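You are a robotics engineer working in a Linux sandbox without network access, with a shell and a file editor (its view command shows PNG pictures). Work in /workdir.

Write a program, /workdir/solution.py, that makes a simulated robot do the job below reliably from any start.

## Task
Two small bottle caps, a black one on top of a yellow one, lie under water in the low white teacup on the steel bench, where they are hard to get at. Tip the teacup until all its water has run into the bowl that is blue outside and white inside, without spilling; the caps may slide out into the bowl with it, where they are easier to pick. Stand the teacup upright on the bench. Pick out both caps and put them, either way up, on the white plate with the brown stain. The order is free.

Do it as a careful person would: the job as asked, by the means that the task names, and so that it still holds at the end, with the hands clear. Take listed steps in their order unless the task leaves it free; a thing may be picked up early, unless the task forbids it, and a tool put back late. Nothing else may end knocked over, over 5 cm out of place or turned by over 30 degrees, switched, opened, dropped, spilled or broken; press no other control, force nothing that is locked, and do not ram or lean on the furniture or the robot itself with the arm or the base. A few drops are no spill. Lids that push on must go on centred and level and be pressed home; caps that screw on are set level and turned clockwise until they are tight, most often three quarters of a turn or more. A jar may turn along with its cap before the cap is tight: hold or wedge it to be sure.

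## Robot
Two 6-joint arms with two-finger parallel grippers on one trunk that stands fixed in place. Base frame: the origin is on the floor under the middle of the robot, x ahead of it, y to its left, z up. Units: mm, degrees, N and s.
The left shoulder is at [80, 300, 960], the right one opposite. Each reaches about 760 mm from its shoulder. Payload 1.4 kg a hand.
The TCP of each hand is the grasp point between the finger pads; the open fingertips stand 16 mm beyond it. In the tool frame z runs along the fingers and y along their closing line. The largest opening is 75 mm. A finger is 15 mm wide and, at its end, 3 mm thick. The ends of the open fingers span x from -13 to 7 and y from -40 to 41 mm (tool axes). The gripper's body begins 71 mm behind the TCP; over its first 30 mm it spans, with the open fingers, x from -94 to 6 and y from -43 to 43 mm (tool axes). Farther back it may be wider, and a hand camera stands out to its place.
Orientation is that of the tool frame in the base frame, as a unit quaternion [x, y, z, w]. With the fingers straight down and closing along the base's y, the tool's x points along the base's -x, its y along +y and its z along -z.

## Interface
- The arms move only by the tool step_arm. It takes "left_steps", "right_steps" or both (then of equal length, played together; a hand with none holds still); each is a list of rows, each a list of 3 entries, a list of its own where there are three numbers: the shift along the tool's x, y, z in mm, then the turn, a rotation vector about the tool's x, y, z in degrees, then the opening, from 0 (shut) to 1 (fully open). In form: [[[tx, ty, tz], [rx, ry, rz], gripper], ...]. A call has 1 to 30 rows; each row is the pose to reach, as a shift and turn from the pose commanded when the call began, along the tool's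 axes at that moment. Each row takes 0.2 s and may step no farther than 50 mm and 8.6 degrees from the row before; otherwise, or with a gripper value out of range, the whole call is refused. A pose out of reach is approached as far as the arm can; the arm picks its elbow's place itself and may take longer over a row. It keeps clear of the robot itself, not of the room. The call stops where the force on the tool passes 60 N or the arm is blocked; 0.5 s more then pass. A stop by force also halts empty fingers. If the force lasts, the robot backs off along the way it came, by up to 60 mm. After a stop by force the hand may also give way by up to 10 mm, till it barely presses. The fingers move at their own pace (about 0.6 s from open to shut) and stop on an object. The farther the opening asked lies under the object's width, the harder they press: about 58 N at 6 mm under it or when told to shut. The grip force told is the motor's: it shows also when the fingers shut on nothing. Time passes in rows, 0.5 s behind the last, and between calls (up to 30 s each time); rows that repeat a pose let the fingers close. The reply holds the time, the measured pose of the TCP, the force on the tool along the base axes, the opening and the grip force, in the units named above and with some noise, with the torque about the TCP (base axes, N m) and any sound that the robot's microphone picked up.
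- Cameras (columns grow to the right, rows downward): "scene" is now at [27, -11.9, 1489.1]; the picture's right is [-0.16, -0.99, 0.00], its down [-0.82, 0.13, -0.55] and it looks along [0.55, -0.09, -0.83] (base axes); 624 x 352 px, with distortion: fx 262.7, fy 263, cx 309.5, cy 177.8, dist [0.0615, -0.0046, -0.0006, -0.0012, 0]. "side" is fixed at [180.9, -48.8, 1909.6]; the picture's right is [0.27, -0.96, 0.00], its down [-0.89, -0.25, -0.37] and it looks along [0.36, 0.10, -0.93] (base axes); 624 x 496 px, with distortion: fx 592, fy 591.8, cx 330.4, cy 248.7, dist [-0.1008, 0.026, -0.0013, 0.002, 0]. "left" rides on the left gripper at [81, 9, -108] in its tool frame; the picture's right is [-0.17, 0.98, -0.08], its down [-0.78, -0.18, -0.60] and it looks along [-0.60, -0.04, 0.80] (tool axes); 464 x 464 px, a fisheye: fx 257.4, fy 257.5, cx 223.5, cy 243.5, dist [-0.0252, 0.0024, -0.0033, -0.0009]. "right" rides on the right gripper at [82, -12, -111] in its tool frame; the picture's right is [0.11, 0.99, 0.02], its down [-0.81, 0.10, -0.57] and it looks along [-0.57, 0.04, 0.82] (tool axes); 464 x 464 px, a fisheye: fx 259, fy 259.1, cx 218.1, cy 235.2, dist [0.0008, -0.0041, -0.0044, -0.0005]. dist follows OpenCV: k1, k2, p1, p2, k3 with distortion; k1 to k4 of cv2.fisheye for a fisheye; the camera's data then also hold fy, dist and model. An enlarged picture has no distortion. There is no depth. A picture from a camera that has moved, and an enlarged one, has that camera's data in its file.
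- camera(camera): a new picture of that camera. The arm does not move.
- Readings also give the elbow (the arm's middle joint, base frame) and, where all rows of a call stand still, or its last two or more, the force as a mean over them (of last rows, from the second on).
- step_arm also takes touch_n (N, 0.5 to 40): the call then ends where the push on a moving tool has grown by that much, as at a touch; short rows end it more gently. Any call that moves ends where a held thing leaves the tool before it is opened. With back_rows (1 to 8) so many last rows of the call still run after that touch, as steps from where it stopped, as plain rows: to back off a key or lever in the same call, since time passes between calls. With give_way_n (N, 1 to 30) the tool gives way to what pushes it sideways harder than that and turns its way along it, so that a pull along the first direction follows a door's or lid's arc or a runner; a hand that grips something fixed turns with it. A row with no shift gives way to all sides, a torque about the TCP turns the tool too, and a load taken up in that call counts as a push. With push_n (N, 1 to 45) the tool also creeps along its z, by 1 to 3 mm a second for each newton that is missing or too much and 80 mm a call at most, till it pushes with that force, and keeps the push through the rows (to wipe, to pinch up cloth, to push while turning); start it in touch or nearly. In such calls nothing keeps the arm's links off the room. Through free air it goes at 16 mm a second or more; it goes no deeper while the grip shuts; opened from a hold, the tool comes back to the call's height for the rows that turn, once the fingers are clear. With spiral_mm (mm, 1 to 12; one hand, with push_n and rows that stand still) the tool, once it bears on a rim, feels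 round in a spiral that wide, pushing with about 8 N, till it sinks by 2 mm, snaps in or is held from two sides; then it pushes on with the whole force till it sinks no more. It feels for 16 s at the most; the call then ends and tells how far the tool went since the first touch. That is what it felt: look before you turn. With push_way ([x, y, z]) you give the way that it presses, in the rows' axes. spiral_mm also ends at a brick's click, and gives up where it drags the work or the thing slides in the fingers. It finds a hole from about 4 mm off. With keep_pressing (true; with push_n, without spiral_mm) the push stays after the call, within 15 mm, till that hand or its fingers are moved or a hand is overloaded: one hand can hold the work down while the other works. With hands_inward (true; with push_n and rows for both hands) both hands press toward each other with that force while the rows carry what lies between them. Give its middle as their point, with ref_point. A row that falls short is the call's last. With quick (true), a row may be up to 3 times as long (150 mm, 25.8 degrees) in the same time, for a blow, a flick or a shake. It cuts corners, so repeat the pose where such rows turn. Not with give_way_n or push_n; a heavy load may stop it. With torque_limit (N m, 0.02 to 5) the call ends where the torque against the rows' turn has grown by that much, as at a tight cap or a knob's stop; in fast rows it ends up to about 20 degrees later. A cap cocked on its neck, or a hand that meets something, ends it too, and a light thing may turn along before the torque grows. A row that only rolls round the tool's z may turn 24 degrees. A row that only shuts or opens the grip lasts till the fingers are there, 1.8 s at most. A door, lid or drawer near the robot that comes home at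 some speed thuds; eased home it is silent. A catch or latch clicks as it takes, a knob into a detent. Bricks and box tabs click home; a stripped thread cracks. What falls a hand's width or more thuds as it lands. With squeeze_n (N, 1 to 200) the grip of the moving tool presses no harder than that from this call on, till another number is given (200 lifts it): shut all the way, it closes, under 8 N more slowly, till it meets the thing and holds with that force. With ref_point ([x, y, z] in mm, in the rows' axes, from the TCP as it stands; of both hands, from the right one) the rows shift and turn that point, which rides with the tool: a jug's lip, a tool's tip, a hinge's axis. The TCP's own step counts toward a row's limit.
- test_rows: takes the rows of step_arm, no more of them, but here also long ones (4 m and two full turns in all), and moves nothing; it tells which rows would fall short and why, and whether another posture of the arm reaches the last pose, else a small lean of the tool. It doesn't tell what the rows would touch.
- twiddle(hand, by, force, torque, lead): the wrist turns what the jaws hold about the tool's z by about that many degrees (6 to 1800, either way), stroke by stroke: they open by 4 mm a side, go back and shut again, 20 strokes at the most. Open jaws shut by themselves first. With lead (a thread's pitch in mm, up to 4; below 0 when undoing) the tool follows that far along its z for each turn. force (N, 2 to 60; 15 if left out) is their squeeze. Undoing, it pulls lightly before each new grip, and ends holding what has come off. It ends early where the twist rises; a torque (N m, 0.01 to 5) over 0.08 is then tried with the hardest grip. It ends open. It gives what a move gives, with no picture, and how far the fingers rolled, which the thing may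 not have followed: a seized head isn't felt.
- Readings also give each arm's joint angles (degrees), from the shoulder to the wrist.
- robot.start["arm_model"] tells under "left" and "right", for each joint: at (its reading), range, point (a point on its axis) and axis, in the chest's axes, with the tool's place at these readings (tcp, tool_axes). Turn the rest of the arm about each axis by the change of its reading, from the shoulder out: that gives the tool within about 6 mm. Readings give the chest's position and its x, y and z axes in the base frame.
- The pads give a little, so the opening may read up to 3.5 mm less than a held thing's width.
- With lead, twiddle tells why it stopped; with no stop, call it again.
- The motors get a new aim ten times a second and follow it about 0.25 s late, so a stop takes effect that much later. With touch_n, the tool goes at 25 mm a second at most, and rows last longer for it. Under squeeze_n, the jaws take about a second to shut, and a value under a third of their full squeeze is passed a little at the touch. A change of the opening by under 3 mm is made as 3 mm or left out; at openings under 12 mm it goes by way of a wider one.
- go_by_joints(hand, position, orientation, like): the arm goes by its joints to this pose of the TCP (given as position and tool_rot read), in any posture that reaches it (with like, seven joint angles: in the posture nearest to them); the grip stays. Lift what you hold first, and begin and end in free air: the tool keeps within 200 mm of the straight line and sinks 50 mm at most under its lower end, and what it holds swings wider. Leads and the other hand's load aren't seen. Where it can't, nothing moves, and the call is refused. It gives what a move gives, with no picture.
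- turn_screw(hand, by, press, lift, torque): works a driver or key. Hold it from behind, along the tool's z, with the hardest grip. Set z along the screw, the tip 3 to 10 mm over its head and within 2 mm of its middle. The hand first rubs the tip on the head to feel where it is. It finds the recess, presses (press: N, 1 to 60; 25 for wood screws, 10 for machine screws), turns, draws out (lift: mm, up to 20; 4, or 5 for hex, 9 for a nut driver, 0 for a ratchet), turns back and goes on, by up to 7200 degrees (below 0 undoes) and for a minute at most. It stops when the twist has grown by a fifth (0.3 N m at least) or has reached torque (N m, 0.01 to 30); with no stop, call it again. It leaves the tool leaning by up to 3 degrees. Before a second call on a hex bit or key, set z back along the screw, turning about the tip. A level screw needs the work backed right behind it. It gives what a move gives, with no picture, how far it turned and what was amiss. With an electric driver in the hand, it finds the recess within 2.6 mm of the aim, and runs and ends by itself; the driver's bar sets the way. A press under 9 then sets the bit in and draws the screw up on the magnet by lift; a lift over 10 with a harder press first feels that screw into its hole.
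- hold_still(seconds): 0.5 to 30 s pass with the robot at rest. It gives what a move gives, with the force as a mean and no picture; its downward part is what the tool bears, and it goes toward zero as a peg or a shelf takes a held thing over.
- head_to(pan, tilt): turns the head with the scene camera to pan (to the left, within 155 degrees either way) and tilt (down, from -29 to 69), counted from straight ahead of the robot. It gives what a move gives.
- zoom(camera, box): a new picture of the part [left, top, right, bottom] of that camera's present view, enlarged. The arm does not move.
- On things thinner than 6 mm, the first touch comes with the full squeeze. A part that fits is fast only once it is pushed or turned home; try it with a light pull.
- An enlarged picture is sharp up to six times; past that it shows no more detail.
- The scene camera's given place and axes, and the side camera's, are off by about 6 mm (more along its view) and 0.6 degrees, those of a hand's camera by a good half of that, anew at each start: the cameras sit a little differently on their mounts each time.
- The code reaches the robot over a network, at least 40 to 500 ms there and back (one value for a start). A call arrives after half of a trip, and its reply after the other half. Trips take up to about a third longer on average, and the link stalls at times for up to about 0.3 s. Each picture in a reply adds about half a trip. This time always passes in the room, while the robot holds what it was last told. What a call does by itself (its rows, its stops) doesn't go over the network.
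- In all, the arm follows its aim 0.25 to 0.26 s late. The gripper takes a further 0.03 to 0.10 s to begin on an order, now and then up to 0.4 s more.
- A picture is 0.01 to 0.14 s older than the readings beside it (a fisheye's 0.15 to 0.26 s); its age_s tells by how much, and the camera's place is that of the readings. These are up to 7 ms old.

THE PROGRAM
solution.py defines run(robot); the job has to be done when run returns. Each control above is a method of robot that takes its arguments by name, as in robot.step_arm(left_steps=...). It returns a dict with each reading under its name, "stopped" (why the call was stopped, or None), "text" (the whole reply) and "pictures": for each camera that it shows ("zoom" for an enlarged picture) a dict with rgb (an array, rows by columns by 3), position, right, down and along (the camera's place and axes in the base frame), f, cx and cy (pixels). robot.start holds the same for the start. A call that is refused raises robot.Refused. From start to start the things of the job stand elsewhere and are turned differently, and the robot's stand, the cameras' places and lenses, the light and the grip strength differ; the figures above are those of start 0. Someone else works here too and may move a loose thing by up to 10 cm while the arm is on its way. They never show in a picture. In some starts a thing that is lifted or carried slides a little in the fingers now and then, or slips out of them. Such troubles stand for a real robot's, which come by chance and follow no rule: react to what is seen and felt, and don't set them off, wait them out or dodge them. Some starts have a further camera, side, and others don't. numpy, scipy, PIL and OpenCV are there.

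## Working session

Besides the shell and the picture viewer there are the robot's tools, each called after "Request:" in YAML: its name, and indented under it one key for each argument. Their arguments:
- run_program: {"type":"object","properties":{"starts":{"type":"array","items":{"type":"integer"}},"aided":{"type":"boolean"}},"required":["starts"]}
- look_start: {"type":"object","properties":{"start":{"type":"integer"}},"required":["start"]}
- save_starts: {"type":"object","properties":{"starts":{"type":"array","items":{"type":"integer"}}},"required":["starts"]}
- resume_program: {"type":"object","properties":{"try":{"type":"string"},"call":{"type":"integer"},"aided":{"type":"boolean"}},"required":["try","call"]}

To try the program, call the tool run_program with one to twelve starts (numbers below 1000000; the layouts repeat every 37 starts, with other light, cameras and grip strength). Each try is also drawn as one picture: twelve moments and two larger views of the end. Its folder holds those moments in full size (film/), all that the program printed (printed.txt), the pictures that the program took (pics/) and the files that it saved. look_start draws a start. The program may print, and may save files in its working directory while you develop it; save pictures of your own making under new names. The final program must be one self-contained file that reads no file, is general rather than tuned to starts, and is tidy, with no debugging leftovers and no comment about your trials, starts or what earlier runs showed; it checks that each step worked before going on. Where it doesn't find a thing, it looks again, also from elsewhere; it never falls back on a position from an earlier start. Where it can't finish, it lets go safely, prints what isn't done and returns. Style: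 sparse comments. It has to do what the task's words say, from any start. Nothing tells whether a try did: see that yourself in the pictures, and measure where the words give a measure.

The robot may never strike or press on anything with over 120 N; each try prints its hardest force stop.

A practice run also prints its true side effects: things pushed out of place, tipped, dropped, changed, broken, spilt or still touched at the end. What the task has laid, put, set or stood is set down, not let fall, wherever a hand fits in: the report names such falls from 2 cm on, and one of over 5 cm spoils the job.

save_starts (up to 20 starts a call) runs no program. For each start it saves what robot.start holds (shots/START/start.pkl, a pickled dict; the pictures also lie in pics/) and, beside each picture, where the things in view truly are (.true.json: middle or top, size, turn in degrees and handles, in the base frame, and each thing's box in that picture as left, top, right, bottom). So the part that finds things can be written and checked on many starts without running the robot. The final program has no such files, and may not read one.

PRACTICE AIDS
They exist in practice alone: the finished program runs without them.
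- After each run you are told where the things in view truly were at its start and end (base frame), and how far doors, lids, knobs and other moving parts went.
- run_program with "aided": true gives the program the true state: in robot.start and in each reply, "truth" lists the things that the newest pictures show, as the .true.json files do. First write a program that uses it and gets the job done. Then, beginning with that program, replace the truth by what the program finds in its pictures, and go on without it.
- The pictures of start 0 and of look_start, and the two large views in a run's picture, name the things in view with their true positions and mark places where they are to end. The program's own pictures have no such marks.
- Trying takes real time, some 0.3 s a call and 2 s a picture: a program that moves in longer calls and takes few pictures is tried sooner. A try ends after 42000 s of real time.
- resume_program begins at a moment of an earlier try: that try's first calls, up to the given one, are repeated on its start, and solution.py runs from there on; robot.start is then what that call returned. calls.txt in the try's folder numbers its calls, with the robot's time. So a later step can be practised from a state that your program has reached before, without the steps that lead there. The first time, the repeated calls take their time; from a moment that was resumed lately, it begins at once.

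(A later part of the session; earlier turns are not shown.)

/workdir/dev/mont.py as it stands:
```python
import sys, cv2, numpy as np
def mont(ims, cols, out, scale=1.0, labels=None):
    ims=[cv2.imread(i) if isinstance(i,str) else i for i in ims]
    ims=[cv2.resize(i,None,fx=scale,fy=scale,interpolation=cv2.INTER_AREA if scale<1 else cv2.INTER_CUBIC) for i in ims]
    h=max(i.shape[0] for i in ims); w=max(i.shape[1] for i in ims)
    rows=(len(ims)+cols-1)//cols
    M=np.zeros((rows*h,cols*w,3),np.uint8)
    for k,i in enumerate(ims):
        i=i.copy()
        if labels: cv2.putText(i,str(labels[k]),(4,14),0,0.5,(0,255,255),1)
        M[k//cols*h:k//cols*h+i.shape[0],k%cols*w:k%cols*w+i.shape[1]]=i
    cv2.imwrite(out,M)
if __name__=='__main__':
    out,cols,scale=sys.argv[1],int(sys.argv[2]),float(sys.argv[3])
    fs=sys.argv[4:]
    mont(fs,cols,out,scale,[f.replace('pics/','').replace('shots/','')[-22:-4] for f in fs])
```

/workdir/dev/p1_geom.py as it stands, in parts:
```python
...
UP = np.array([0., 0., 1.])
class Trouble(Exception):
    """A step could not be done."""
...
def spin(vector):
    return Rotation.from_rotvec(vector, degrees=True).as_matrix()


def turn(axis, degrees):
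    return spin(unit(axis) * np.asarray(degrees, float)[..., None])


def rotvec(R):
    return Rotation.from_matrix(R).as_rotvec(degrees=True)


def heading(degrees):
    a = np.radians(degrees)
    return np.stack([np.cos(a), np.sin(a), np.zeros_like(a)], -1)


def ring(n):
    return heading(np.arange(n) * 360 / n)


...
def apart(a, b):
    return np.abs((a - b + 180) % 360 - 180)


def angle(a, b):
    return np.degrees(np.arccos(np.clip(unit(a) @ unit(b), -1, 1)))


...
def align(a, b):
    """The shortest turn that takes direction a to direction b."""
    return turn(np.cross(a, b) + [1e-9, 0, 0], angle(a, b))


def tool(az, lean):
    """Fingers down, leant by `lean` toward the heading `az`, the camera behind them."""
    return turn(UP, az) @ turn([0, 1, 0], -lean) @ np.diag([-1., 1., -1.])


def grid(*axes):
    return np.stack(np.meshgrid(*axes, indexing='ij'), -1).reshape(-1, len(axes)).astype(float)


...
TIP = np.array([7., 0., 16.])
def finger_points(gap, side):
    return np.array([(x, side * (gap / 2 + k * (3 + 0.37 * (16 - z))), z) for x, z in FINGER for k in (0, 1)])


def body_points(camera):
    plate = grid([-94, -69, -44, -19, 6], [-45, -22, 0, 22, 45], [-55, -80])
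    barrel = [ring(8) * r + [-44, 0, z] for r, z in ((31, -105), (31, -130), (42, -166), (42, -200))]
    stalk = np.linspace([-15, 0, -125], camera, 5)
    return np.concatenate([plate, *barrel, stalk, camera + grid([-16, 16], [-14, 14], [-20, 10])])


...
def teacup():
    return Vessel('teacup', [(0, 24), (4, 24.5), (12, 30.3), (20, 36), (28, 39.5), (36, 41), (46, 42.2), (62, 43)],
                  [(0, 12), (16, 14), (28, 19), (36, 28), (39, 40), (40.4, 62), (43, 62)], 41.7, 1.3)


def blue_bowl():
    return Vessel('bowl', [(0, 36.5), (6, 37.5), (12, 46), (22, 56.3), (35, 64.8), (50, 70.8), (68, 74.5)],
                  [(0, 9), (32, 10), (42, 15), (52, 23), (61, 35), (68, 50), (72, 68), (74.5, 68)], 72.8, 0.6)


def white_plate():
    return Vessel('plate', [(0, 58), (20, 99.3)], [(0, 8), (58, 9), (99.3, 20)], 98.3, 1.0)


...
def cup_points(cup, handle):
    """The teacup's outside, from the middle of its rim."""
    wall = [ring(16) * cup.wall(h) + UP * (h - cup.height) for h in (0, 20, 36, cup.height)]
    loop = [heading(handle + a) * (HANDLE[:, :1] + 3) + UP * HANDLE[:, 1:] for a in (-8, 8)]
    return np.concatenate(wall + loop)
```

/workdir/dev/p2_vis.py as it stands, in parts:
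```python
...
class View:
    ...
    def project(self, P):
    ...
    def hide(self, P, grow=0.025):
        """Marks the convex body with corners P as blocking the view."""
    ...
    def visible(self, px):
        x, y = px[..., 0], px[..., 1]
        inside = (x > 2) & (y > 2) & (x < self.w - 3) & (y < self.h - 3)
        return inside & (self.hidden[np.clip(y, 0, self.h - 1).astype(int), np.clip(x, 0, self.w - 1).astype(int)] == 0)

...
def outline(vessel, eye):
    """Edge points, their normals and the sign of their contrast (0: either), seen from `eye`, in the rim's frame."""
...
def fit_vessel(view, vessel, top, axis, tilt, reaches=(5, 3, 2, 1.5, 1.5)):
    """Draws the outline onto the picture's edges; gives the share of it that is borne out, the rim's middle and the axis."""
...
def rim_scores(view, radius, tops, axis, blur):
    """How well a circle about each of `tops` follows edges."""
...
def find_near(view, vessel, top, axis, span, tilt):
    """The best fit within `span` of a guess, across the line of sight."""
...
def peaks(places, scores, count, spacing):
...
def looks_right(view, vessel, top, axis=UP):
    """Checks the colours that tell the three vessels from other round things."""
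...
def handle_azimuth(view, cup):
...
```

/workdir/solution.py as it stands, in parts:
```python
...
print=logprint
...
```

```bash
cd /workdir/dev; cat > p3_arm.py <<'E'
# ---------------------------------------------------------------- arms

class Kinematics:
    """Forward and closed-form inverse kinematics from the robot's arm model."""

    def __init__(self, model, chest):
        used = [j for j, axis in enumerate(model['axis']) if any(axis)]
        self.at, self.range, self.axes = (np.array(model[k], float)[used] for k in ('at', 'range', 'axis'))
        self.points = P = np.array(model['point'], float)[used] + chest
        self.tcp, self.R = np.array(model['tcp']) + chest, np.array(model['tool_axes'], float).T
        A = self.axes
        wrist = P[5] + A[5] * ((P[4] - P[5]) @ A[5])
        self.wrist = self.R.T @ (wrist - self.tcp)
        self.hub = np.array([P[0, 0], P[0, 1], P[1, 2]])
        self.lengths = np.linalg.norm(np.diff([self.hub, P[1], P[2], P[3], wrist], axis=0), axis=1)
        self.sign = np.sign([A[0, 2], 1, 1, 1, A[4] @ np.cross(wrist - P[3], A[1]), A[5] @ self.R[:, 2]])
        self.zero = np.zeros(6)
        self.zero = self.at - self.joints(self.tcp, self.R)

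    def joints(self, p, R):
        l0, l1, l2, l3 = self.lengths
        w = p + R @ self.wrist - self.hub
        a1 = np.arctan2(w[..., 1], w[..., 0])
        out = heading(np.degrees(a1))
        x, y, z = np.moveaxis(np.einsum('...i,...ij->...j', np.cross(UP, out), R), -1, 0)
        pitch = np.arctan2(-R[..., 2, 2], (R[..., :, 2] * out).sum(-1))
        r = (w * out).sum(-1) - l0 - l3 * np.cos(pitch)
        h = -w[..., 2] - l3 * np.sin(pitch)
        c = (r * r + h * h - l1 * l1 - l2 * l2) / (2 * l1 * l2)
        a3 = np.arccos(np.clip(c, -1, 1)) - np.maximum(c - 1, 0)
        a2 = np.arctan2(h, r) - np.arctan2(l2 * np.sin(a3), l1 + l2 * np.cos(a3))
        q = np.stack([a1, a2, a3, pitch - a2 - a3, np.arcsin(np.clip(z, -1, 1)), np.arctan2(x, y)], -1)
        return self.zero + self.sign * np.degrees(q)

    def margin(self, p, R):
        """Degrees left to the nearest joint end; a nearly straight elbow or wrist counts as an end."""
        q = self.joints(p, R)
        keep = np.array([0, 0, 14, 0, 9, 0])
        return np.minimum(q - self.range[:, 0] - keep, self.range[:, 1] - q - keep * [1, 1, 0, 1, 1, 1]).min(-1)

    def pose(self, q):
        p, R = self.tcp, self.R
        for j in range(5, -1, -1):
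            M = turn(self.axes[j], q[j] - self.at[j])
            p, R = self.points[j] + M @ (p - self.points[j]), M @ R
        return p, R


def spaced(poses, speed, spin_rate):
    """Rows along a chain of poses, easing in and out, at no more than these mm and degrees a row."""
    P = np.array([p for p, _ in poses])
    turns = np.array([rotvec(b @ a.T) for (_, a), (_, b) in zip(poses, poses[1:])])
    cost = np.maximum(np.linalg.norm(np.diff(P, axis=0), axis=1) / speed, np.linalg.norm(turns, axis=1) / spin_rate)
    run = np.r_[0, np.cumsum(cost + 1e-6)]
    n = int(np.ceil(run[-1])) + 2
    pace = np.minimum(np.minimum(np.arange(1, n + 1), np.arange(n, 0, -1)), 3)
    rows = []
    for s in np.interp(np.cumsum(pace) / pace.sum() * run[-1], run, np.arange(len(run))):
        i = min(int(s), len(turns) - 1)
        rows.append((P[i] + (P[i + 1] - P[i]) * (s - i), spin(turns[i] * (s - i)) @ poses[i][1]))
    return rows


class Arm:
    def __init__(self, robot, side):
        self.robot, self.side = robot, side
        self.kin = Kinematics(robot.start['arm_model'][side], np.array(robot.start['chest position'], float))
        self.read(robot.start)
        self.aim, self.aim_R = self.p, self.R
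        self.opening = float(np.clip(self.gap, 0, 75))
        self.camera = self.R.T @ (robot.camera(camera=side)['pictures'][side]['position'] - self.p)

    def read(self, reply):
        self.p = np.array(reply[self.side + '_position'], float)
        self.R = Rotation.from_quat(reply[self.side + '_tool_rot']).as_matrix()
        self.gap = reply[self.side + '_finger_gap']
        self.force = np.array(reply[self.side + '_ft_force'], float)

    def azimuth(self, p):
        return azimuth(p - self.kin.hub)

    def shape(self, gap):
        return np.concatenate([finger_points(gap, -1), finger_points(gap, 1), body_points(self.camera)])

    def send(self, poses, **options):
        """Plays the poses as rows; false if the arm was stopped or fell short."""
        for i in range(0, len(poses), 30):
            part = poses[i:i + 30]
            rows = [[(self.aim_R.T @ (p - self.aim)).tolist(), rotvec(self.aim_R.T @ R).tolist(), self.opening / 75] for p, R in part]
            reply = self.robot.step_arm(**{self.side + '_steps': rows}, **options)
            self.read(reply)
            dbg_move(self, reply, part)  #DBG
            if reply['stopped'] or 'out of reach' in reply['text']:
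                self.aim, self.aim_R = self.p, self.R
                return False
            self.aim, self.aim_R = part[-1]
        return True

    def follow(self, poses, speed=30, spin_rate=7, **options):
        return self.send(spaced([(self.aim, self.aim_R)] + list(poses), speed, spin_rate), **options)

    def arc(self, start, end):
        """Poses on the way that the joints take when they all turn evenly."""
        a, b = self.kin.joints(*start), self.kin.joints(*end)
        return [self.kin.pose(q) for q in np.linspace(a, b, 3 + int(np.abs(a - b).max() / 4))[1:-1]] + [end]

    def shift(self, p, R, speed=10, **options):
        """Moves by what the readings lack to the pose, which cancels the arm's sag."""
        return self.follow([(self.aim + p - self.p, R @ self.R.T @ self.aim_R)], speed, 4, **options)

    def settle(self, p, R, within=1.5):
        for _ in range(4):
            if np.linalg.norm(p - self.p) < within or np.linalg.norm(self.aim - self.p) > 25:
                break
            self.shift(self.p + 0.8 * (p - self.p), spin(0.6 * rotvec(R @ self.R.T)) @ self.R)
        return np.linalg.norm(p - self.p)

    def wait(self, rows, **options):
        return self.send([(self.aim, self.aim_R)] * rows, **options)

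    def grip(self, opening, rows=3, **options):
        self.opening = float(opening)
        return self.wait(rows, **options)


E
cat > p4_job.py <<'E'
# ---------------------------------------------------------------- the job

class Job:
    def __init__(self, robot):
        self.robot = robot
        self.left, self.right = Arm(robot, 'left'), Arm(robot, 'right')
        self.cup, self.bowl, self.plate = teacup(), blue_bowl(), white_plate()
        self.bench = self.handle = None
        self.held = None

    # ------------------------------------------------------------ looking

    def picture(self, camera):
        return self.masked(View(self.robot.camera(camera=camera)['pictures'][camera]), camera)

    def zoom(self, camera, whole, middle, radius):
        """An enlarged picture of a ball, cut from the view `whole`."""
        px = whole.project(middle + ring(12) @ align(UP, middle - whole.p).T * radius)
        low = np.clip(px.min(0), 0, [whole.w - 24, whole.h - 24])
        high = np.clip(px.max(0), low + 22, [whole.w - 1, whole.h - 1])
        reply = self.robot.zoom(camera=camera, box=[int(v) for v in (*low, *high)])
        return self.masked(View(reply['pictures']['zoom']), camera)

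    def masked(self, view, camera):
        for arm in (self.left, self.right):
            if camera == arm.side:
                for part in (finger_points(arm.gap, -1), finger_points(arm.gap, 1), grid([-96, 9], [-52, 52], [-60, -82]),
                             grid([-74, -14], [-28, 28], [-82, -150])):
                    view.hide(arm.p + part @ arm.R.T)
        return view

    def survey(self, vessels):
        """Finds vessels with the head camera, the arms out of its way."""
        for arm in (self.right, self.left):
            self.park(arm)
        missing = list(vessels)
        for pan, tilt in ((-8, 52), (-28, 50), (14, 50), (-8, 42)):
            self.robot.head_to(pan=pan, tilt=tilt)
            whole = self.picture('scene')
            box = [int(whole.w * 0.19), int(whole.h * 0.19), int(whole.w * 0.81), int(whole.h * 0.81)]
            wide = View(self.robot.zoom(camera='scene', box=box)['pictures']['zoom'])
            missing = [v for v in missing if not self.spot(v, whole, wide)]
            if not missing:
                return
        raise Trouble('the %s is not to be seen' % missing[0].name)

    def spot(self, vessel, whole, wide):
        shoulder = self.right.kin.hub[2]
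        found = []
        for level in shoulder - np.arange(50, 180, 20) if self.bench is None else [self.bench]:
            tops = grid(np.arange(270, 840, 4), np.arange(-580, 440, 4), [level + vessel.height])
            found += peaks(tops, rim_scores(wide, vessel.radius, tops, UP, 2), 4, 30)
        found = [top for score, top in sorted(found, key=lambda f: -f[0]) if score > 0.3 and looks_right(wide, vessel, top)]
        for top in found[:3]:
            view = self.zoom('scene', whole, top - UP * vessel.height / 3, vessel.radius + 40)
            share, top, _ = find_near(view, vessel, top, UP, 9, 0.6)
            dbg_fit('spot', view, vessel, share, top, UP)  #DBG
            if share > 0.58 and looks_right(view, vessel, top):
                vessel.top, vessel.axis = top, UP
                if self.bench is None:
                    self.bench = top[2] - vessel.height
                if vessel is self.cup:
                    self.handle = handle_azimuth(view, vessel)
                return True
        return False

    def sight(self, arm, vessel, span=33):
        """Measures a vessel with the hand's camera, which shares the errors of the arm's readings."""
        arm.wait(1)
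        whole = self.picture(arm.side)
        view = self.zoom(arm.side, whole, vessel.top - UP * vessel.height / 3, vessel.radius + 45) if vessel is self.cup else whole
        if self.held is not None and vessel is not self.cup:
            view.hide(arm.p + (self.held[0] + cup_points(self.cup, self.handle) @ self.held[1].T) @ arm.R.T)
        share, top, axis = find_near(view, vessel, vessel.top, vessel.axis, span, 4)
        dbg_fit('sight', view, vessel, share, top, axis)  #DBG
        if share < 0.58 or angle(axis, UP) > 11 or not looks_right(view, vessel, top, axis):
            return None
        vessel.top, vessel.axis = top, axis
        return whole

    # ------------------------------------------------------------ moving about

    def overlap(self, P, margin, but=()):
        """How far a set of points has to rise to be clear of the bench and the vessels."""
        need = self.bench + margin - P[..., 2]
        for vessel in (self.cup, self.bowl, self.plate):
            if vessel.top is not None and vessel not in but and not (vessel is self.cup and self.held is not None):
                need = np.maximum(need, vessel.overlap(P, margin))
        return need.max(-1)

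    def raised(self, arm, p, R, z):
        """The pose lifted to height z, leant outward as far as the wrist needs."""
        p = np.array([p[0], p[1], max(p[2], z)])
        out = heading(arm.azimuth(p))
        options = [(p - out * back, turn(np.cross(out, UP), lean) @ R) for back in (0, 25, 50, 90) for lean in (0, 4, 8, 12, 16, 20, 25, -8, -16)]
        return next((pose for pose in options if arm.kin.margin(*pose) > 3), max(options, key=lambda pose: arm.kin.margin(*pose)))

    def travel(self, arm, p, R, speed=35):
        """Goes to a pose over the top of whatever stands between."""
        start, shape = (arm.aim, arm.aim_R), arm.shape(arm.gap)
        for z in self.bench + np.arange(30, 230, 15):
            a, b = self.raised(arm, *start, z), self.raised(arm, p, R, z)
            way = [a] + arm.arc(a, b)
            if self.overlap(np.array([q + shape @ Q.T for q, Q in way]), 30).max() <= 0:
                break
        return arm.follow(way + [(p, R)], speed)

    def park(self, arm):
        az = 52 * np.sign(arm.kin.hub[1])
        pose = (arm.kin.hub + heading(az) * 280 + UP * 80, tool(az, 15))
        for _ in range(2):
            if np.linalg.norm(arm.p - pose[0]) > 40:
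                high = self.raised(arm, arm.aim, arm.aim_R, arm.kin.hub[2] + 55)
                arm.follow([high] + arm.arc(high, pose), 35)

    # ------------------------------------------------------------ the teacup

    def rim_grasp(self, az, side, lean):
        """The pose that pinches the teacup's wall, on its left (side 1) or right as seen along the heading `az`."""
        ahead, B = heading(az), align(UP, self.cup.axis)
        R = B @ turn(ahead, -4 * side) @ tool(az, lean)
        tip = self.cup.top + B @ (heading(az + 90 * side) * (self.cup.rim - 3) + ahead * 11 - UP * 22)
        return tip - R @ TIP, R

    def choose_rim_grasp(self):
        arm, options = self.right, []
        straight = arm.azimuth(self.cup.top)
        for side, off, lean in grid([1, -1], np.arange(-60, 61, 5), [52, 46, 40]):
            az = straight + off
            p, R = self.rim_grasp(az, side, lean)
            free = min(arm.kin.margin(p + UP * h, R) for h in (0, 110))
            if free > 6 and apart(az + 90 * side, self.handle) > 65 and self.overlap(p + arm.shape(36) @ R.T, 14, [self.cup]) < 0:
                over_handle = max(0, 55 - apart(az - 50 * side, self.handle))
                options.append((abs(off - 5 * side) + 3 * (52 - lean) + 2 * over_handle + 30 * (side < 0), (az, side, lean)))
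        if not options:
            raise Trouble('the teacup cannot be reached')
        return min(options)[1]

    def take_cup(self):
        arm, cup = self.right, self.cup
        choice = self.choose_rim_grasp()
        p, R = self.rim_grasp(*choice)
        arm.opening = 36
        self.travel(arm, p + UP * 110, R)
        for height in (110, 55):
            p, R = self.rim_grasp(*choice)
            if height < 110:
                arm.shift(p + UP * height, R, 20)
            if self.sight(arm, cup) is None:
                return False
        p, R = self.rim_grasp(*choice)
        arm.shift(p + UP * 30, R)
        arm.shift(p, R, 8)
        arm.settle(p, R)
        arm.grip(0, 6, squeeze_n=15)
        arm.wait(3, squeeze_n=200)
        self.side, self.az = choice[1], choice[0]
        self.held = (arm.R.T @ (cup.top - arm.p), arm.R.T @ align(UP, cup.axis))
        self.stood = (arm.p, arm.R)
        self.feel_cup()  #DBG
        arm.shift(arm.p + UP * 25, arm.R, 5)
        self.feel_cup()
        return True

    def feel_cup(self):
        """Measures how the teacup sits in the hand."""
        arm, cup = self.right, self.cup
        arm.wait(1)
        top, B = arm.p + arm.R @ self.held[0], arm.R @ self.held[1]
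        view = self.zoom(arm.side, self.picture(arm.side), top - B[:, 2] * 25, 75)
        share, seen, axis = max((fit_vessel(view, cup, top, turn(heading(a), t) @ B[:, 2], 8, (8, 5, 3, 2, 1.5, 1.5))
                                 for a, t in ((0, 0), (0, 6), (90, 6), (180, 6), (270, 6))), key=lambda fit: fit[0])
        dbg_fit('inhand', view, cup, share, seen, axis, top, B[:, 2])  #DBG
        if share > 0.6:
            self.held = (arm.R.T @ (seen - arm.p), arm.R.T @ align(B[:, 2], axis) @ B)
        return share > 0.6

    def cup_pose(self, top, B):
        """The tool's pose that has the held teacup's rim at `top` and its axes at B."""
        R = B @ self.held[1].T
        return top - R @ self.held[0], R

    def pour_poses(self, lip, toward, tilts):
        """Poses with the rim's point at azimuth `lip` low over the bowl, facing the headings `toward`, at these tilts."""
        B = turn(UP, toward - lip) @ turn(heading(lip + 90), tilts)
        top = self.bowl.top - heading(toward) * 10 - B @ heading(lip) * self.cup.rim
        p, R = self.cup_pose(top, B)
        points = np.concatenate([top[:, None] + cup_points(self.cup, self.handle) @ B.transpose(0, 2, 1),
                                 p[:, None] + self.right.shape(6) @ R.transpose(0, 2, 1)], 1)
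        rise = np.maximum(self.overlap(points, 17), 0)
        return p + UP * rise[:, None], R, rise

    def plan_pour(self):
        """Chooses the point of the rim to pour over, and its heading at each tilt."""
        tilts, turns = np.arange(0, 131, 5.0), np.arange(-270, 271, 6.0)
        cells = grid(tilts, turns[:60])
        ends = grid(np.arange(len(turns)), np.arange(-15, 16)).astype(int)
        ends = ends[(ends.sum(1) >= 0) & (ends.sum(1) < len(turns))]
        best = (np.inf,)
        for lip in self.az - self.side * np.arange(25, 96, 7):
            p, R, rise = self.pour_poses(lip, cells[:, 1], cells[:, 0])
            free, rise = self.right.kin.margin(p, R).reshape(len(tilts), 60), rise.reshape(len(tilts), 60)
            for n in range(21, len(tilts) + 1):
                way = ends[:, :1] + ends[:, 1:] * np.linspace(0, 1, n)
                cell = (np.arange(n), np.rint(way).astype(int) % 60)
                least = free[cell].min(1)
                cost = (-2 * tilts[n - 1] + 0.7 * rise[cell][:, -1] + 0.3 * rise[cell][:, 8:].mean(1) + 0.5 * np.abs(ends[:, 1])
                        - np.minimum(least, 8) + 0.4 * max(0, 50 - apart(lip, self.handle)) + np.where(least > 3, 0, np.inf))
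                k = cost.argmin()
                if cost[k] < best[0]:
                    best = (cost[k], lip, turns[0] + 6 * way[k], tilts[:n])
        if len(best) == 1:
            raise Trouble('the teacup cannot be tipped over the bowl')
        dbg('plan', self.az, best[1], best[2][[0, -1]], best[3][-1])  #DBG
        return best[1:]

    def carry_cup(self, p, R):
        """Takes the upright teacup to a pose, turning it about the vertical only."""
        arm = self.right
        load = np.concatenate([arm.shape(6), self.held[0] + cup_points(self.cup, self.handle) @ self.held[1].T])
        s = np.linspace(0, 1, 16)[:, None]
        turned = spin(rotvec(R @ arm.aim_R.T) * s) @ arm.aim_R
        line = arm.aim + (p - arm.aim) * s
        line[:, 2] = (line[:, 2] + self.overlap(line[:, None] + load @ turned.transpose(0, 2, 1), 25)).max()
        return arm.follow(list(zip(line, turned)) + [(p, R)], 16, 5)

    def pour(self):
        arm = self.right
        lip, toward, tilts = self.plan_pour()
        p, R, _ = self.pour_poses(lip, toward, tilts)
        self.carry_cup(p[0] + UP * 15, R[0])
        self.feel_cup()
        self.sight(arm, self.bowl)
        done = 0
        for stop in (4, 9, 14, 18, 20, 22, len(tilts) - 1):
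            p, R, rise = self.pour_poses(lip, toward, tilts)
            arm.follow(list(zip(p, R))[done:stop + 1], 8, 2.5)
            dbg('tilt', tilts[stop], rise[stop])  #DBG
            done = stop + 1
            self.feel_cup()
            self.sight(arm, self.bowl)
            dbg_side(self)  #DBG
            if done >= len(tilts):
                break
        arm.wait(12)
        dbg_side(self)  #DBG
        arm.follow(list(zip(p + UP * 8, R))[::-1], 20, 6)

    def stand_cup(self):
        arm = self.right
        p, R = self.cup_pose(self.cup.top, align(UP, self.cup.axis))
        self.carry_cup(p + UP * 25, R)
        self.feel_cup()
        p, R = self.cup_pose(self.cup.top, align(UP, self.cup.axis))
        arm.shift(p + UP * 8, R, 5)
        arm.shift(p - UP * 3, R, 3)
        arm.grip(30, 5)
        self.held = None
        arm.shift(arm.p + UP * 70, arm.R, 12)


def run(robot):
    job = Job(robot)
    job.survey([job.plate, job.bowl, job.cup])
    job.take_cup()
    job.pour()
    job.stand_cup()
    arm = job.right
    az = arm.azimuth(job.bowl.top)
    p, R = job.raised(arm, job.bowl.top + heading(az) * 45, tool(az, 15), job.bowl.top[2] + 60)
    job.travel(arm, p, R)
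    whole = job.sight(arm, job.bowl)
    job.zoom('right', whole, job.bowl.top - UP * 55, 60)
    job.survey([job.bowl, job.cup])
E
cat > dbg.py <<'E'


import pickle as _pk
np.set_printoptions(suppress=True, linewidth=200, precision=1)
_N = [0]
def dbg(*a):
    with open('log.txt', 'a') as f: print(*[round(x, 2) if isinstance(x, float) else x for x in a], file=f)
def dbg_move(s, r, part):
    p, R = part[-1]
    extra = [l[:160] for l in r['text'].split('\n') if not l.startswith(('left_', 'right_', 'time_s', 'chest', 'head pan')) and 'joints allow' not in l]
    dbg('  ', s.side[0], r['time_s'], np.round(p).astype(int), 'e', s.p - p, 'F', np.round(s.force).astype(int), 'q', np.array(r[s.side + '_joint angles'])[[3, 4, 5, 6]].astype(int), 'g', s.gap, r[s.side + '_grip_force'], r['stopped'] or '', extra or '')
def dbg_save(tag, im, flip, **data):
    _N[0] += 1
    cv2.imwrite('d%03d_%s.jpg' % (_N[0], tag), im[::-1, ::-1] if flip else im)
    _pk.dump(data, open('d%03d_%s.pkl' % (_N[0], tag), 'wb'))
    return _N[0]
def _vd(view): return {k: v for k, v in view.__dict__.items() if k != 'soft'}
def dbg_fit(tag, view, vessel, share, top, axis, top0=None, axis0=None):
    im = view.rgb[..., ::-1].copy(); B = align(UP, axis)
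    for u in view.project(top + outline(vessel, (view.p - top) @ B)[0] @ B.T):
        cv2.circle(im, (int(round(u[0])), int(round(u[1]))), 1, (0, 0, 255) if view.visible(u) else (255, 0, 0), -1)
    top0 = vessel.top if top0 is None else top0; axis0 = vessel.axis if axis0 is None else axis0
    n = dbg_save(tag + '_' + vessel.name, im, view.p[2] < 1400, view=_vd(view), top=top, axis=axis, top0=top0, axis0=axis0, share=share)
    dbg(n, tag, vessel.name, float(share), top, 'd', top - top0 if top0 is not None else '', 'tilt', np.degrees(axis[:2]) if tag != 'inhand' else np.degrees(np.cross(axis0, axis)))
def dbg_side(job, P=None, r=130):
    if 'side' in job.robot.start['pictures']:
        v = job.zoom('side', View(job.robot.start['pictures']['side']), job.bowl.top if P is None else P, r)
        dbg_save('side', v.rgb[..., ::-1], False)
E
cat > build.sh <<'E'
#!/bin/bash
cd /workdir/dev
if [ "$1" = final ]; then cat p[0-9]_*.py | grep -v '#DBG' > ../solution.py; else cat p[0-9]_*.py dbg.py $1 > ../solution.py; fi
python3 -m py_compile ../solution.py; rm -rf ../__pycache__
E
chmod +x build.sh; ./build.sh
```

```text
(no output)
```

Request:
run_program:
  starts: [0]

```text
start 0: the program crashed; ended at 112 s after 103 calls; force stops 0; side effects: used teacup tipped; spilled 27 ml or g; something was spilt; picture: runs/007_start0/film.png
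truly, at the start (base frame, mm): used teacup middle [533.0, -52.0, 882.0], turned -84.0 degrees; used bowl middle [540.0, -223.0, 885.0], turned 98.0 degrees; steel bench top top [694.0, 401.0, 851.0], turned -84.0 degrees; drink bottle cap middle [531.0, -40.0, 877.0], turned -84.0 degrees; used plate middle [471.0, 267.0, 861.0], turned -48.0 degrees; steel bench drawer middle [526.0, 382.0, 709.0], slid to 0.0 (shut 0.0, open 605.0); used paper cup middle [599.0, 400.0, 880.0], turned -110.0 degrees; used teaspoon middle [472.0, 684.0, 858.0], turned -89.0 degrees; used fork middle [394.0, 730.0, 862.0], turned -84.0 degrees
truly, at the end (base frame, mm): used teacup middle [575.0, 32.0, 880.0], turned -22.0 degrees; used bowl middle [540.0, -223.0, 885.0], turned 98.0 degrees; steel bench top top [694.0, 401.0, 851.0], turned -84.0 degrees; drink bottle cap middle [540.0, 113.0, 857.0], turned -170.0 degrees; used plate middle [471.0, 267.0, 861.0], turned -48.0 degrees; used fork middle [394.0, 730.0, 862.0], turned -84.0 degrees; used teaspoon middle [472.0, 684.0, 858.0], turned -89.0 degrees; dish rack middle [904.0, -166.0, 916.0], turned -79.0 degrees; used paper cup middle [599.0, 400.0, 880.0], turned -110.0 degrees; bread crumb middle [584.0, 691.0, 854.0], turned 70.0 degrees; water bottle middle [640.0, 661.0, 958.0], turned 115.0 degrees
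truly, parts that move: steel bench drawer slides from 0 (shut) to 605 (open) mm: 0 at the start, 0 to 0 on the way, 0 at the end
Traceback (most recent call last):
  File "solution.py", line 744, in run
    job.zoom('right', whole, job.bowl.top - UP * 55, 60)
    ~~~~~~~~^^^^^^^^^^^^^^^^^^^^^^^^^^^^^^^^^^^^^^^^^^^^
  File "solution.py", line 489, in zoom
    px = whole.project(middle + ring(12) @ align(UP, middle - whole.p).T * radius)
         ^^^^^^^^^^^^^
AttributeError: 'NoneType' object has no attribute 'project'
```

```bash
cd /workdir/runs; cd $(ls -d * | tail -1); pwd; cut -c1-260 log.txt
```

```text
/workdir/runs/007_start0
   r 4.0 [ 232 -521 1040] e [ 0.2 -1.  -0.6] F [ 1  1 -1] q [90 75 90  0] g 75.0 0.1  
   l 7.4 [ 232  521 1040] e [-0.9 -1.8 -2.8] F [ 0 -1 -3] q [91 75 90  0] g 75.0 0.1  
1 spot plate 1.0 [470.6 263.2 880.3] d  tilt [0. 0.]
2 spot bowl 0.98 [ 540.2 -224.7  930.1] d  tilt [0. 0.]
3 spot teacup 0.94 [529.6 -42.1 925.7] d  tilt [0. 0.]
   r 16.2 [ 510   -8 1029] e [-2.7 -3.6  0.9] F [-5 -3 -2] q [79 26 92 -2] g 36.0 0.1  
   r 17.0 [ 510   -8 1029] e [-2.8 -3.6  1. ] F [-4 -3 -1] q [79 26 92 -2] g 36.0 0.1  
4 sight teacup 0.91 [532.1 -24.8 916.6] d [ 2.4 17.3 -9.2] tilt [ 1.3 -6.4]
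   r 19.2 [515  14 968] e [ 1.6 -2.5  7.9] F [2 0 2] q [89  9 89  1] g 36.0 0.1  
   r 20.1 [515  14 968] e [ 1.3 -2.   7.8] F [0 0 0] q [89  9 89  1] g 36.0 0.1  
5 sight teacup 0.99 [533.3 -29.5 916.5] d [ 1.2 -4.6 -0.1] tilt [ 1.7 -6.3]
   r 22.3 [512   8 936] e [-0.5  2.2  8.3] F [-1  0  2] q [95  4 88  1] g 36.0 0.1  
   r 24.1 [514   3 906] e [ 2.5  2.1 14. ] F [-2  0  2] q [98 -1 88  1] g 36.0 0.0  
   r 25.4 [511   3 901] e [0.3 1.7 7.5] F [-4 -3  1] q [99 -1 88  1] g 36.0 0.1  
   r 26.6 [513   4 906] e [-1.1 -0.4  2.4] F [-4 -2  0] q [99 -1 88  1] g 36.0 0.1  
   r 27.8 [514   6 911] e [-1.7 -0.5  0.3] F [-3 -3 -1] q [98  0 88  1] g 36.0 0.0  
   r 29.0 [515   6 913] e [-1.5 -0.7 -1. ] F [-2 -1 -1] q [98 -1 88  1] g 36.0 0.0  
   r 32.6 [515   6 913] e [ 2.3 -2.3  1.7] F [-1 -1  2] q [98 -1 89  1] g 5.9 18.2  
   r 33.8 [515   6 913] e [ 2.5 -2.6  1.7] F [-1 -1  1] q [98 -1 89  1] g 5.8 58.0  
   r 34.6 [515   6 913] e [ 2.6 -2.5  1.7] F [-2 -1  1] q [98 -1 89  1] g 5.6 58.0  
6 inhand teacup 0.76 [541.7 -26.5 921.4] d [8.3 2.9 4.9] tilt [ 0.9 -0.8 -0.1]
   r 37.3 [515   6 938] e [ -4.8  -3.8 -20.7] F [ 1  0 -4] q [95  4 88  1] g 5.6 58.3  
   r 38.4 [515   6 938] e [ -4.7  -4.  -20.7] F [ 1 -1 -3] q [95  4 88  1] g 5.6 58.1  
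7 inhand teacup 0.91 [535.5 -26.1 921.8] d [ 0.6  1.5 -1.6] tilt [-0.9 -0.3  0. ]
plan 33.78 -12.22 [-84. -90.] 120.0
   r 41.8 [ 553 -141 1016] e [-31.9 128.5 -12.8] F [0 0 0] q [82 20 95  6] g 0.0 44.9 stopped in row 8 (right hand): the held thing left the tool; the commanded pose is now the measured one ['stopped in row 8 (right hand): the held thing left the tool; the com
   r 42.7 [ 521  -12 1003] e [ 0.  -0.1  0. ] F [1 0 1] q [82 20 95  6] g 0.0 44.3  
8 inhand teacup 0.36 [ 538.1  -49.8 1009.4] d [-4.1 -5.6  1.6] tilt [14.8  4.1 -0. ]
   r 43.9 [ 521  -12 1003] e [ 0.  -0.1  0. ] F [ 0 -1  0] q [82 20 95  6] g 0.0 44.3  
9 sight bowl 0.46 [ 579.3 -224.6  881.4] d [ 39.1   0.1 -48.6] tilt [-2.4 -5.3]
   r 51.0 [ 554 -141 1003] e [-2.5  0.6 -5.1] F [-8 -5 -4] q [ 47  66 130  56] g 0.0 44.8  
   r 52.8 [ 555 -143 1009] e [-1.1  1.4 -6.1] F [6 4 3] q [ 49  64 118  59] g 0.0 44.7  
tilt 20.0 62.58
   r 53.6 [ 555 -143 1009] e [-1.1  1.5 -6.2] F [6 3 2] q [ 49  64 118  59] g 0.0 44.4  
10 inhand teacup 0.4 [ 530.4 -169.9 1005.4] d [-4.6  4.4  4. ] tilt [-4.1 -4.4 -1.3]
   r 54.8 [ 555 -143 1009] e [-1.1  1.5 -6.2] F [6 3 1] q [ 49  64 118  59] g 0.0 44.2  
11 sight bowl 0.77 [ 548.7 -225.4  891.1] d [  8.5  -0.7 -39. ] tilt [2.3 6.7]
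   r 58.5 [ 558 -157 1022] e [-1.2  0.8 -5.7] F [6 2 2] q [59 57 93 63] g 0.0 45.2  
tilt 45.0 47.22
   r 59.3 [ 558 -157 1022] e [-1.2  0.8 -5.8] F [7 1 2] q [59 57 93 63] g 0.0 44.5  
13 inhand teacup 0.51 [ 534.2 -183.9 1012.7] d [-2.1  0.8 11.1] tilt [-6.5 -0.8 -0.2]
   r 60.6 [ 558 -157 1022] e [-1.2  0.8 -5.8] F [6 2 3] q [59 57 93 63] g 0.0 44.3  
14 sight bowl 0.85 [ 547.3 -218.4  916.2] d [  7.1   6.3 -13.8] tilt [-1.7 -4.9]
   r 64.3 [ 560 -181 1016] e [-0.7  1.4 -2.5] F [8 2 3] q [74 43 67 69] g 0.0 44.5  
tilt 70.0 21.21
   r 65.1 [ 560 -181 1016] e [-0.7  1.6 -2.7] F [4 0 2] q [74 43 67 69] g 0.0 44.6  
16 inhand teacup 0.43 [ 527.6 -198.1 1003.5] d [-10.7   1.   15.4] tilt [ 3.9 -1.5 -4.7]
   r 66.3 [ 560 -181 1016] e [-0.7  1.6 -2.7] F [5 0 2] q [74 43 67 69] g 0.0 43.9  
17 sight bowl 0.81 [ 544.3 -217.1  916.8] d [  4.1   7.6 -13.2] tilt [-0.7  2.3]
   r 69.5 [ 561 -206 1007] e [-1.6  1.6  3.2] F [1 1 1] q [85 29 47 76] g 0.0 43.9  
tilt 90.0 5.47
   r 70.4 [ 561 -206 1007] e [-1.6  1.6  3.2] F [1 0 1] q [85 29 47 76] g 0.0 45.0  
19 inhand teacup 0.32 [ 530.6 -222.5  992. ] d [-7.8 -9.2 11.6] tilt [ 3.4  0.1 -1.2]
   r 71.8 [ 561 -206 1007] e [-1.6  1.6  3.2] F [0 0 1] q [85 29 47 76] g 0.0 44.6  
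20 sight bowl 0.43 [ 542.4 -224.7  919.7] d [  2.2  -0.  -10.4] tilt [-0.5  0.6]
   r 74.3 [ 562 -219 1004] e [-0.2  1.8  7. ] F [0 0 2] q [89 20 38 82] g 0.0 44.3  
tilt 100.0 1.96
   r 75.1 [ 562 -219 1004] e [-0.2  1.8  7. ] F [ 0 -1  2] q [89 20 38 82] g 0.0 44.5  
22 inhand teacup 0.43 [ 551.9 -205.8  964.3] d [ 11.6  14.9 -15.6] tilt [21.9 -1.2 10.6]
   r 76.4 [ 562 -219 1004] e [-0.2  1.8  7. ] F [0 0 3] q [89 20 38 82] g 0.0 45.1  
23 sight bowl 0.48 [ 540.6 -227.6  907.6] d [  0.4  -2.9 -22.5] tilt [3.1 2.9]
   r 78.8 [ 562 -231 1002] e [-0.2  2.3  7.6] F [0 0 3] q [95  5 29 92] g 0.0 44.9  
tilt 110.0 1.1
   r 79.6 [ 562 -231 1002] e [-0.2  2.3  7.6] F [0 0 2] q [95  5 29 92] g 0.0 44.3  
25 inhand teacup 0.4 [ 543.6 -223.8  976.4] d [ 3.1  3.1 -1.3] tilt [11.8 -2.7  8.1]
   r 80.9 [ 562 -231 1002] e [-0.2  2.3  7.6] F [0 0 2] q [95  5 29 92] g 0.0 44.5  
26 sight bowl 0.52 [ 537.8 -228.9  914. ] d [ -2.4  -4.3 -16.1] tilt [ 5.2 -4.2]
   r 83.3 [ 562 -243 1013] e [0.7 2.4 7.5] F [1 0 2] q [100 -13  22 109] g 0.0 44.3  
tilt 120.0 16.9
   r 84.2 [ 562 -243 1013] e [0.5 2.2 7.1] F [0 1 1] q [100 -13  22 109] g 0.0 44.3  
28 inhand teacup 0.35 [ 548.4 -218.2  983.3] d [ 7.3 15.3 -6.6] tilt [16.9 -6.8 12.1]
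   r 85.5 [ 562 -243 1013] e [0.5 2.2 7.1] F [0 0 2] q [100 -13  22 109] g 0.0 44.2  
29 sight bowl 0.51 [ 535.5 -230.5  923.8] d [-4.7 -5.8 -6.3] tilt [-1.2  0.2]
   r 88.9 [ 562 -243 1013] e [0.5 2.2 7.1] F [0 0 2] q [100 -13  22 109] g 0.0 44.4  
   r 94.3 [ 553 -141 1009] e [ 0.  -0.3  4.5] F [-3 -2  0] q [ 42  69 137  55] g 0.0 44.8  
   r 99.3 [508  -1 937] e [1.1 0.2 9.3] F [0 0 2] q [96  4 89  1] g 0.0 44.8  
   r 100.1 [508  -1 937] e [1.1 0.2 9.4] F [0 1 2] q [96  4 89  1] g 0.0 44.9  
32 inhand teacup 0.46 [545.3 -26.1 949.6] d [11.1  3.4 -1.3] tilt [ -1.5 -11.   -1.3]
   r 102.8 [507  -1 911] e [0.3 0.7 9.4] F [-2  0  2] q [99  0 88  1] g 0.0 44.8  
   r 104.6 [508  -2 900] e [0.5 1.1 8.2] F [-1  0  3] q [100  -2  88   1] g 0.0 44.4  
   r 106.4 [508  -2 900] e [0.4 1.1 8.2] F [-2  0  2] q [100  -2  88   1] g 30.1 0.0  
   r 108.6 [508  -2 970] e [ -0.3   0.3 -10.1] F [-1  0 -4] q [92 11 88  1] g 30.1 0.0  
   r 111.2 [ 585 -218  990] e [-0.6  2.7 -0.1] F [5 2 1] q [22 75 90  0] g 30.1 0.2  
   r 112.0 [ 585 -218  990] e [-0.9  2.5 -1.1] F [ 2  1 -1] q [22 75 90  0] g 30.1 0.0  
33 sight bowl 0.98 [ 547.6 -216.8  918.7] d [  7.4   7.9 -11.4] tilt [-0.4 -4.5]
```

```bash
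cd /workdir/runs/007_start0; python3 ../../dev/mont.py /tmp/a.png 4 1 d004*.jpg d006*.jpg d007*.jpg d008*.jpg; grep -n "left the tool" log.txt | cut -c200-600; grep -n -E "^(2[0-9]|3[0-3]) " calls.txt | tr '\n' ';'
```

```text
ped in row 8 (right hand): the held thing left the tool; the commanded pose is now the measured one']
20:20 24.1 s step_arm;21:21 25.4 s step_arm;22:22 26.6 s step_arm;23:23 27.8 s step_arm;24:24 29.0 s step_arm;25:25 32.6 s step_arm;26:26 33.8 s step_arm;27:27 34.6 s step_arm;28:28 34.7 s camera;29:29 34.9 s zoom;30:30 37.3 s step_arm;31:31 38.4 s step_arm;32:32 38.5 s camera;33:33 38.7 s zoom;
```

View /tmp/a.png

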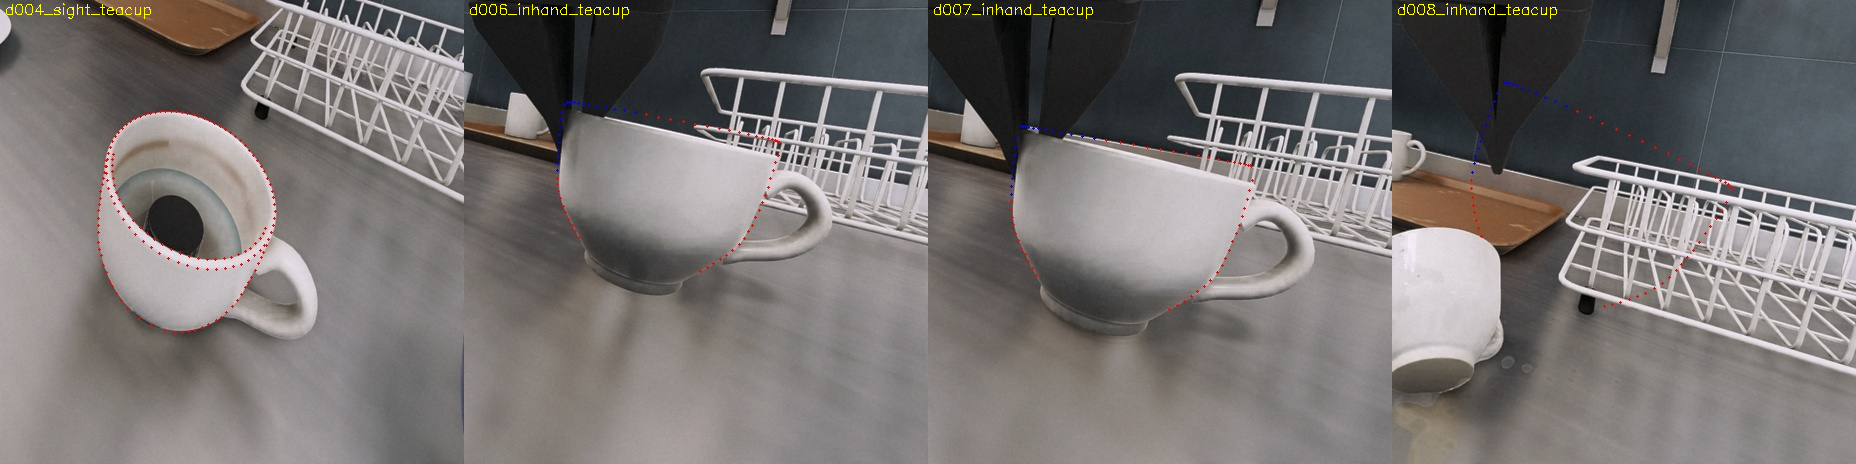

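```bash
cd /workdir/dev; cat > exp.py <<'E'
def run(robot):
    job = Job(robot)
    job.survey([job.plate, job.bowl, job.cup])
    arm=job.right
    def state(tag):
        r=robot.camera(camera='right'); arm.read(r) if 'right_position' in r else 0
        T={t['name']:t for t in r['truth']}; c=T['used teacup']
        dbg('TRUE',tag,r.get('time_s'),c['centre'],'yaw',c['yaw'],'tilt',c['tilt'],c['foot_top_z'],'in tool',arm.R.T@(c['centre']-arm.p),'tcp z',arm.p[2],'gap',arm.gap)
    job.feel_cup=lambda: state('feel')
    state('before')
    job.take_cup()
    arm.follow([(arm.aim+UP*20,arm.aim_R)],5)
    for i in range(7):
        state('hold'); arm.wait(8)
E
./build.sh exp.py
```

```text
(no output)
```

Request:
run_program:
  starts: [0,5,11]
  aided: true

```text
start 0: the program ran to its end; ended at 56 s after 45 calls; force stops 0; side effects: used teacup is still touched; picture: runs/008_start0/film.png
truly, at the start (base frame, mm): used teacup middle [533.0, -52.0, 882.0], turned -84.0 degrees; used bowl middle [540.0, -223.0, 885.0], turned 98.0 degrees; steel bench top top [694.0, 401.0, 851.0], turned -84.0 degrees; drink bottle cap middle [531.0, -40.0, 877.0], turned -84.0 degrees; used plate middle [471.0, 267.0, 861.0], turned -48.0 degrees; steel bench drawer middle [526.0, 382.0, 709.0], slid to 0.0 (shut 0.0, open 605.0); used paper cup middle [599.0, 400.0, 880.0], turned -110.0 degrees; used teaspoon middle [472.0, 684.0, 858.0], turned -89.0 degrees; used fork middle [394.0, 730.0, 862.0], turned -84.0 degrees
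truly, at the end (base frame, mm): used teacup middle [531.0, -44.0, 899.0], turned -73.0 degrees; used bowl middle [540.0, -223.0, 885.0], turned 98.0 degrees; steel bench top top [694.0, 401.0, 851.0], turned -84.0 degrees; drink bottle cap middle [540.0, -30.0, 893.0], turned -142.0 degrees; used plate middle [471.0, 267.0, 861.0], turned -48.0 degrees; used fork middle [394.0, 730.0, 862.0], turned -84.0 degrees; used teaspoon middle [472.0, 684.0, 858.0], turned -89.0 degrees; used paper cup middle [599.0, 400.0, 880.0], turned -110.0 degrees; dish brush middle [322.0, 923.0, 871.0], turned -84.0 degrees; dish rack middle [904.0, -166.0, 916.0], turned -79.0 degrees; bread crumb middle [584.0, 691.0, 854.0], turned 70.0 degrees; steel bench drawer middle [526.0, 382.0, 709.0], slid to 0.0 (shut 0.0, open 605.0); water bottle middle [640.0, 661.0, 958.0], turned 115.0 degrees
truly, parts that move: steel bench drawer slides from 0 (shut) to 605 (open) mm: 0 at the start, 0 to 0 on the way, 0 at the end

start 5: the program ran to its end; ended at 73 s after 45 calls; force stops 0; side effects: used teacup is still touched; picture: runs/008_start5/film.png
truly, at the start (base frame, mm): used teacup middle [467.0, -50.0, 877.0], turned -94.0 degrees; used bowl middle [382.0, -286.0, 880.0], turned -63.0 degrees; steel bench top top [708.0, 366.0, 846.0], turned -94.0 degrees; drink bottle cap middle [468.0, -38.0, 872.0], turned -94.0 degrees; used plate middle [489.0, 180.0, 856.0], turned 73.0 degrees; steel bench drawer middle [538.0, 378.0, 705.0], slid to 0.0 (shut 0.0, open 605.0); used paper cup middle [635.0, 483.0, 875.0], turned -108.0 degrees; dish rack middle [842.0, -214.0, 912.0], turned -94.0 degrees; used fork middle [472.0, 744.0, 857.0],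 turned -94.0 degrees
truly, at the end (base frame, mm): used teacup middle [454.0, -59.0, 896.0], turned -96.0 degrees; used bowl middle [382.0, -286.0, 880.0], turned -63.0 degrees; steel bench top top [708.0, 366.0, 846.0], turned -94.0 degrees; drink bottle cap middle [456.0, -48.0, 891.0], turned -97.0 degrees; used plate middle [489.0, 180.0, 856.0], turned 73.0 degrees; used fork middle [472.0, 744.0, 857.0], turned -94.0 degrees; used paper cup middle [635.0, 483.0, 875.0], turned -108.0 degrees
truly, parts that move: steel bench drawer slides from 0 (shut) to 605 (open) mm: 0 at the start, 0 to 0 on the way, 0 at the end

start 11: the program ran to its end; ended at 54 s after 41 calls; force stops 0; side effects: used teacup is still touched; picture: runs/008_start11/film.png
truly, at the start (base frame, mm): used teacup middle [503.0, -181.0, 885.0], turned -90.0 degrees; used bowl middle [468.0, -413.0, 888.0], turned 164.0 degrees; steel bench top top [713.0, 251.0, 854.0], turned -90.0 degrees; drink bottle cap middle [503.0, -169.0, 880.0], turned -90.0 degrees; used plate middle [558.0, 9.0, 864.0], turned -41.0 degrees; steel bench drawer middle [544.0, 251.0, 713.0], slid to 0.0 (shut 0.0, open 605.0); used paper cup middle [650.0, 342.0, 884.0], turned -99.0 degrees; used fork middle [452.0, 611.0, 865.0], turned -90.0 degrees; used teaspoon middle [538.0, 588.0, 862.0], turned -110.0 degrees; bread crumb middle [640.0, 611.0, 858.0], turned -24.0 degrees; bread crumb middle [630.0, 633.0, 857.0], turned -55.0 degrees; bread crumb middle [683.0, 615.0, 858.0], turned 68.0 degrees; bread crumb middle [644.0, 661.0, 858.0], turned 37.0 degrees; pump bottle of dish soap middle [802.0, 471.0, 923.0], turned -90.0 degrees
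truly, at the end (base frame, mm): used teacup middle [503.0, -184.0, 898.0], turned -76.0 degrees; used bowl middle [468.0, -413.0, 888.0], turned 164.0 degrees; steel bench top top [713.0, 251.0, 854.0], turned -90.0 degrees; drink bottle cap middle [500.0, -175.0, 894.0], turned -80.0 degrees; used plate middle [558.0, 9.0, 864.0], turned -41.0 degrees; used fork middle [452.0, 611.0, 865.0], turned -90.0 degrees; used teaspoon middle [538.0, 588.0, 862.0], turned -110.0 degrees; dish brush middle [402.0, 811.0, 874.0], turned -90.0 degrees; dish rack middle [861.0, -338.0, 914.0], turned -99.0 degrees; steel bench drawer middle [544.0, 251.0, 713.0], slid to 0.0 (shut 0.0, open 605.0)
truly, parts that move: steel bench drawer slides from 0 (shut) to 605 (open) mm: 0 at the start, 0 to 0 on the way, 0 at the end
```

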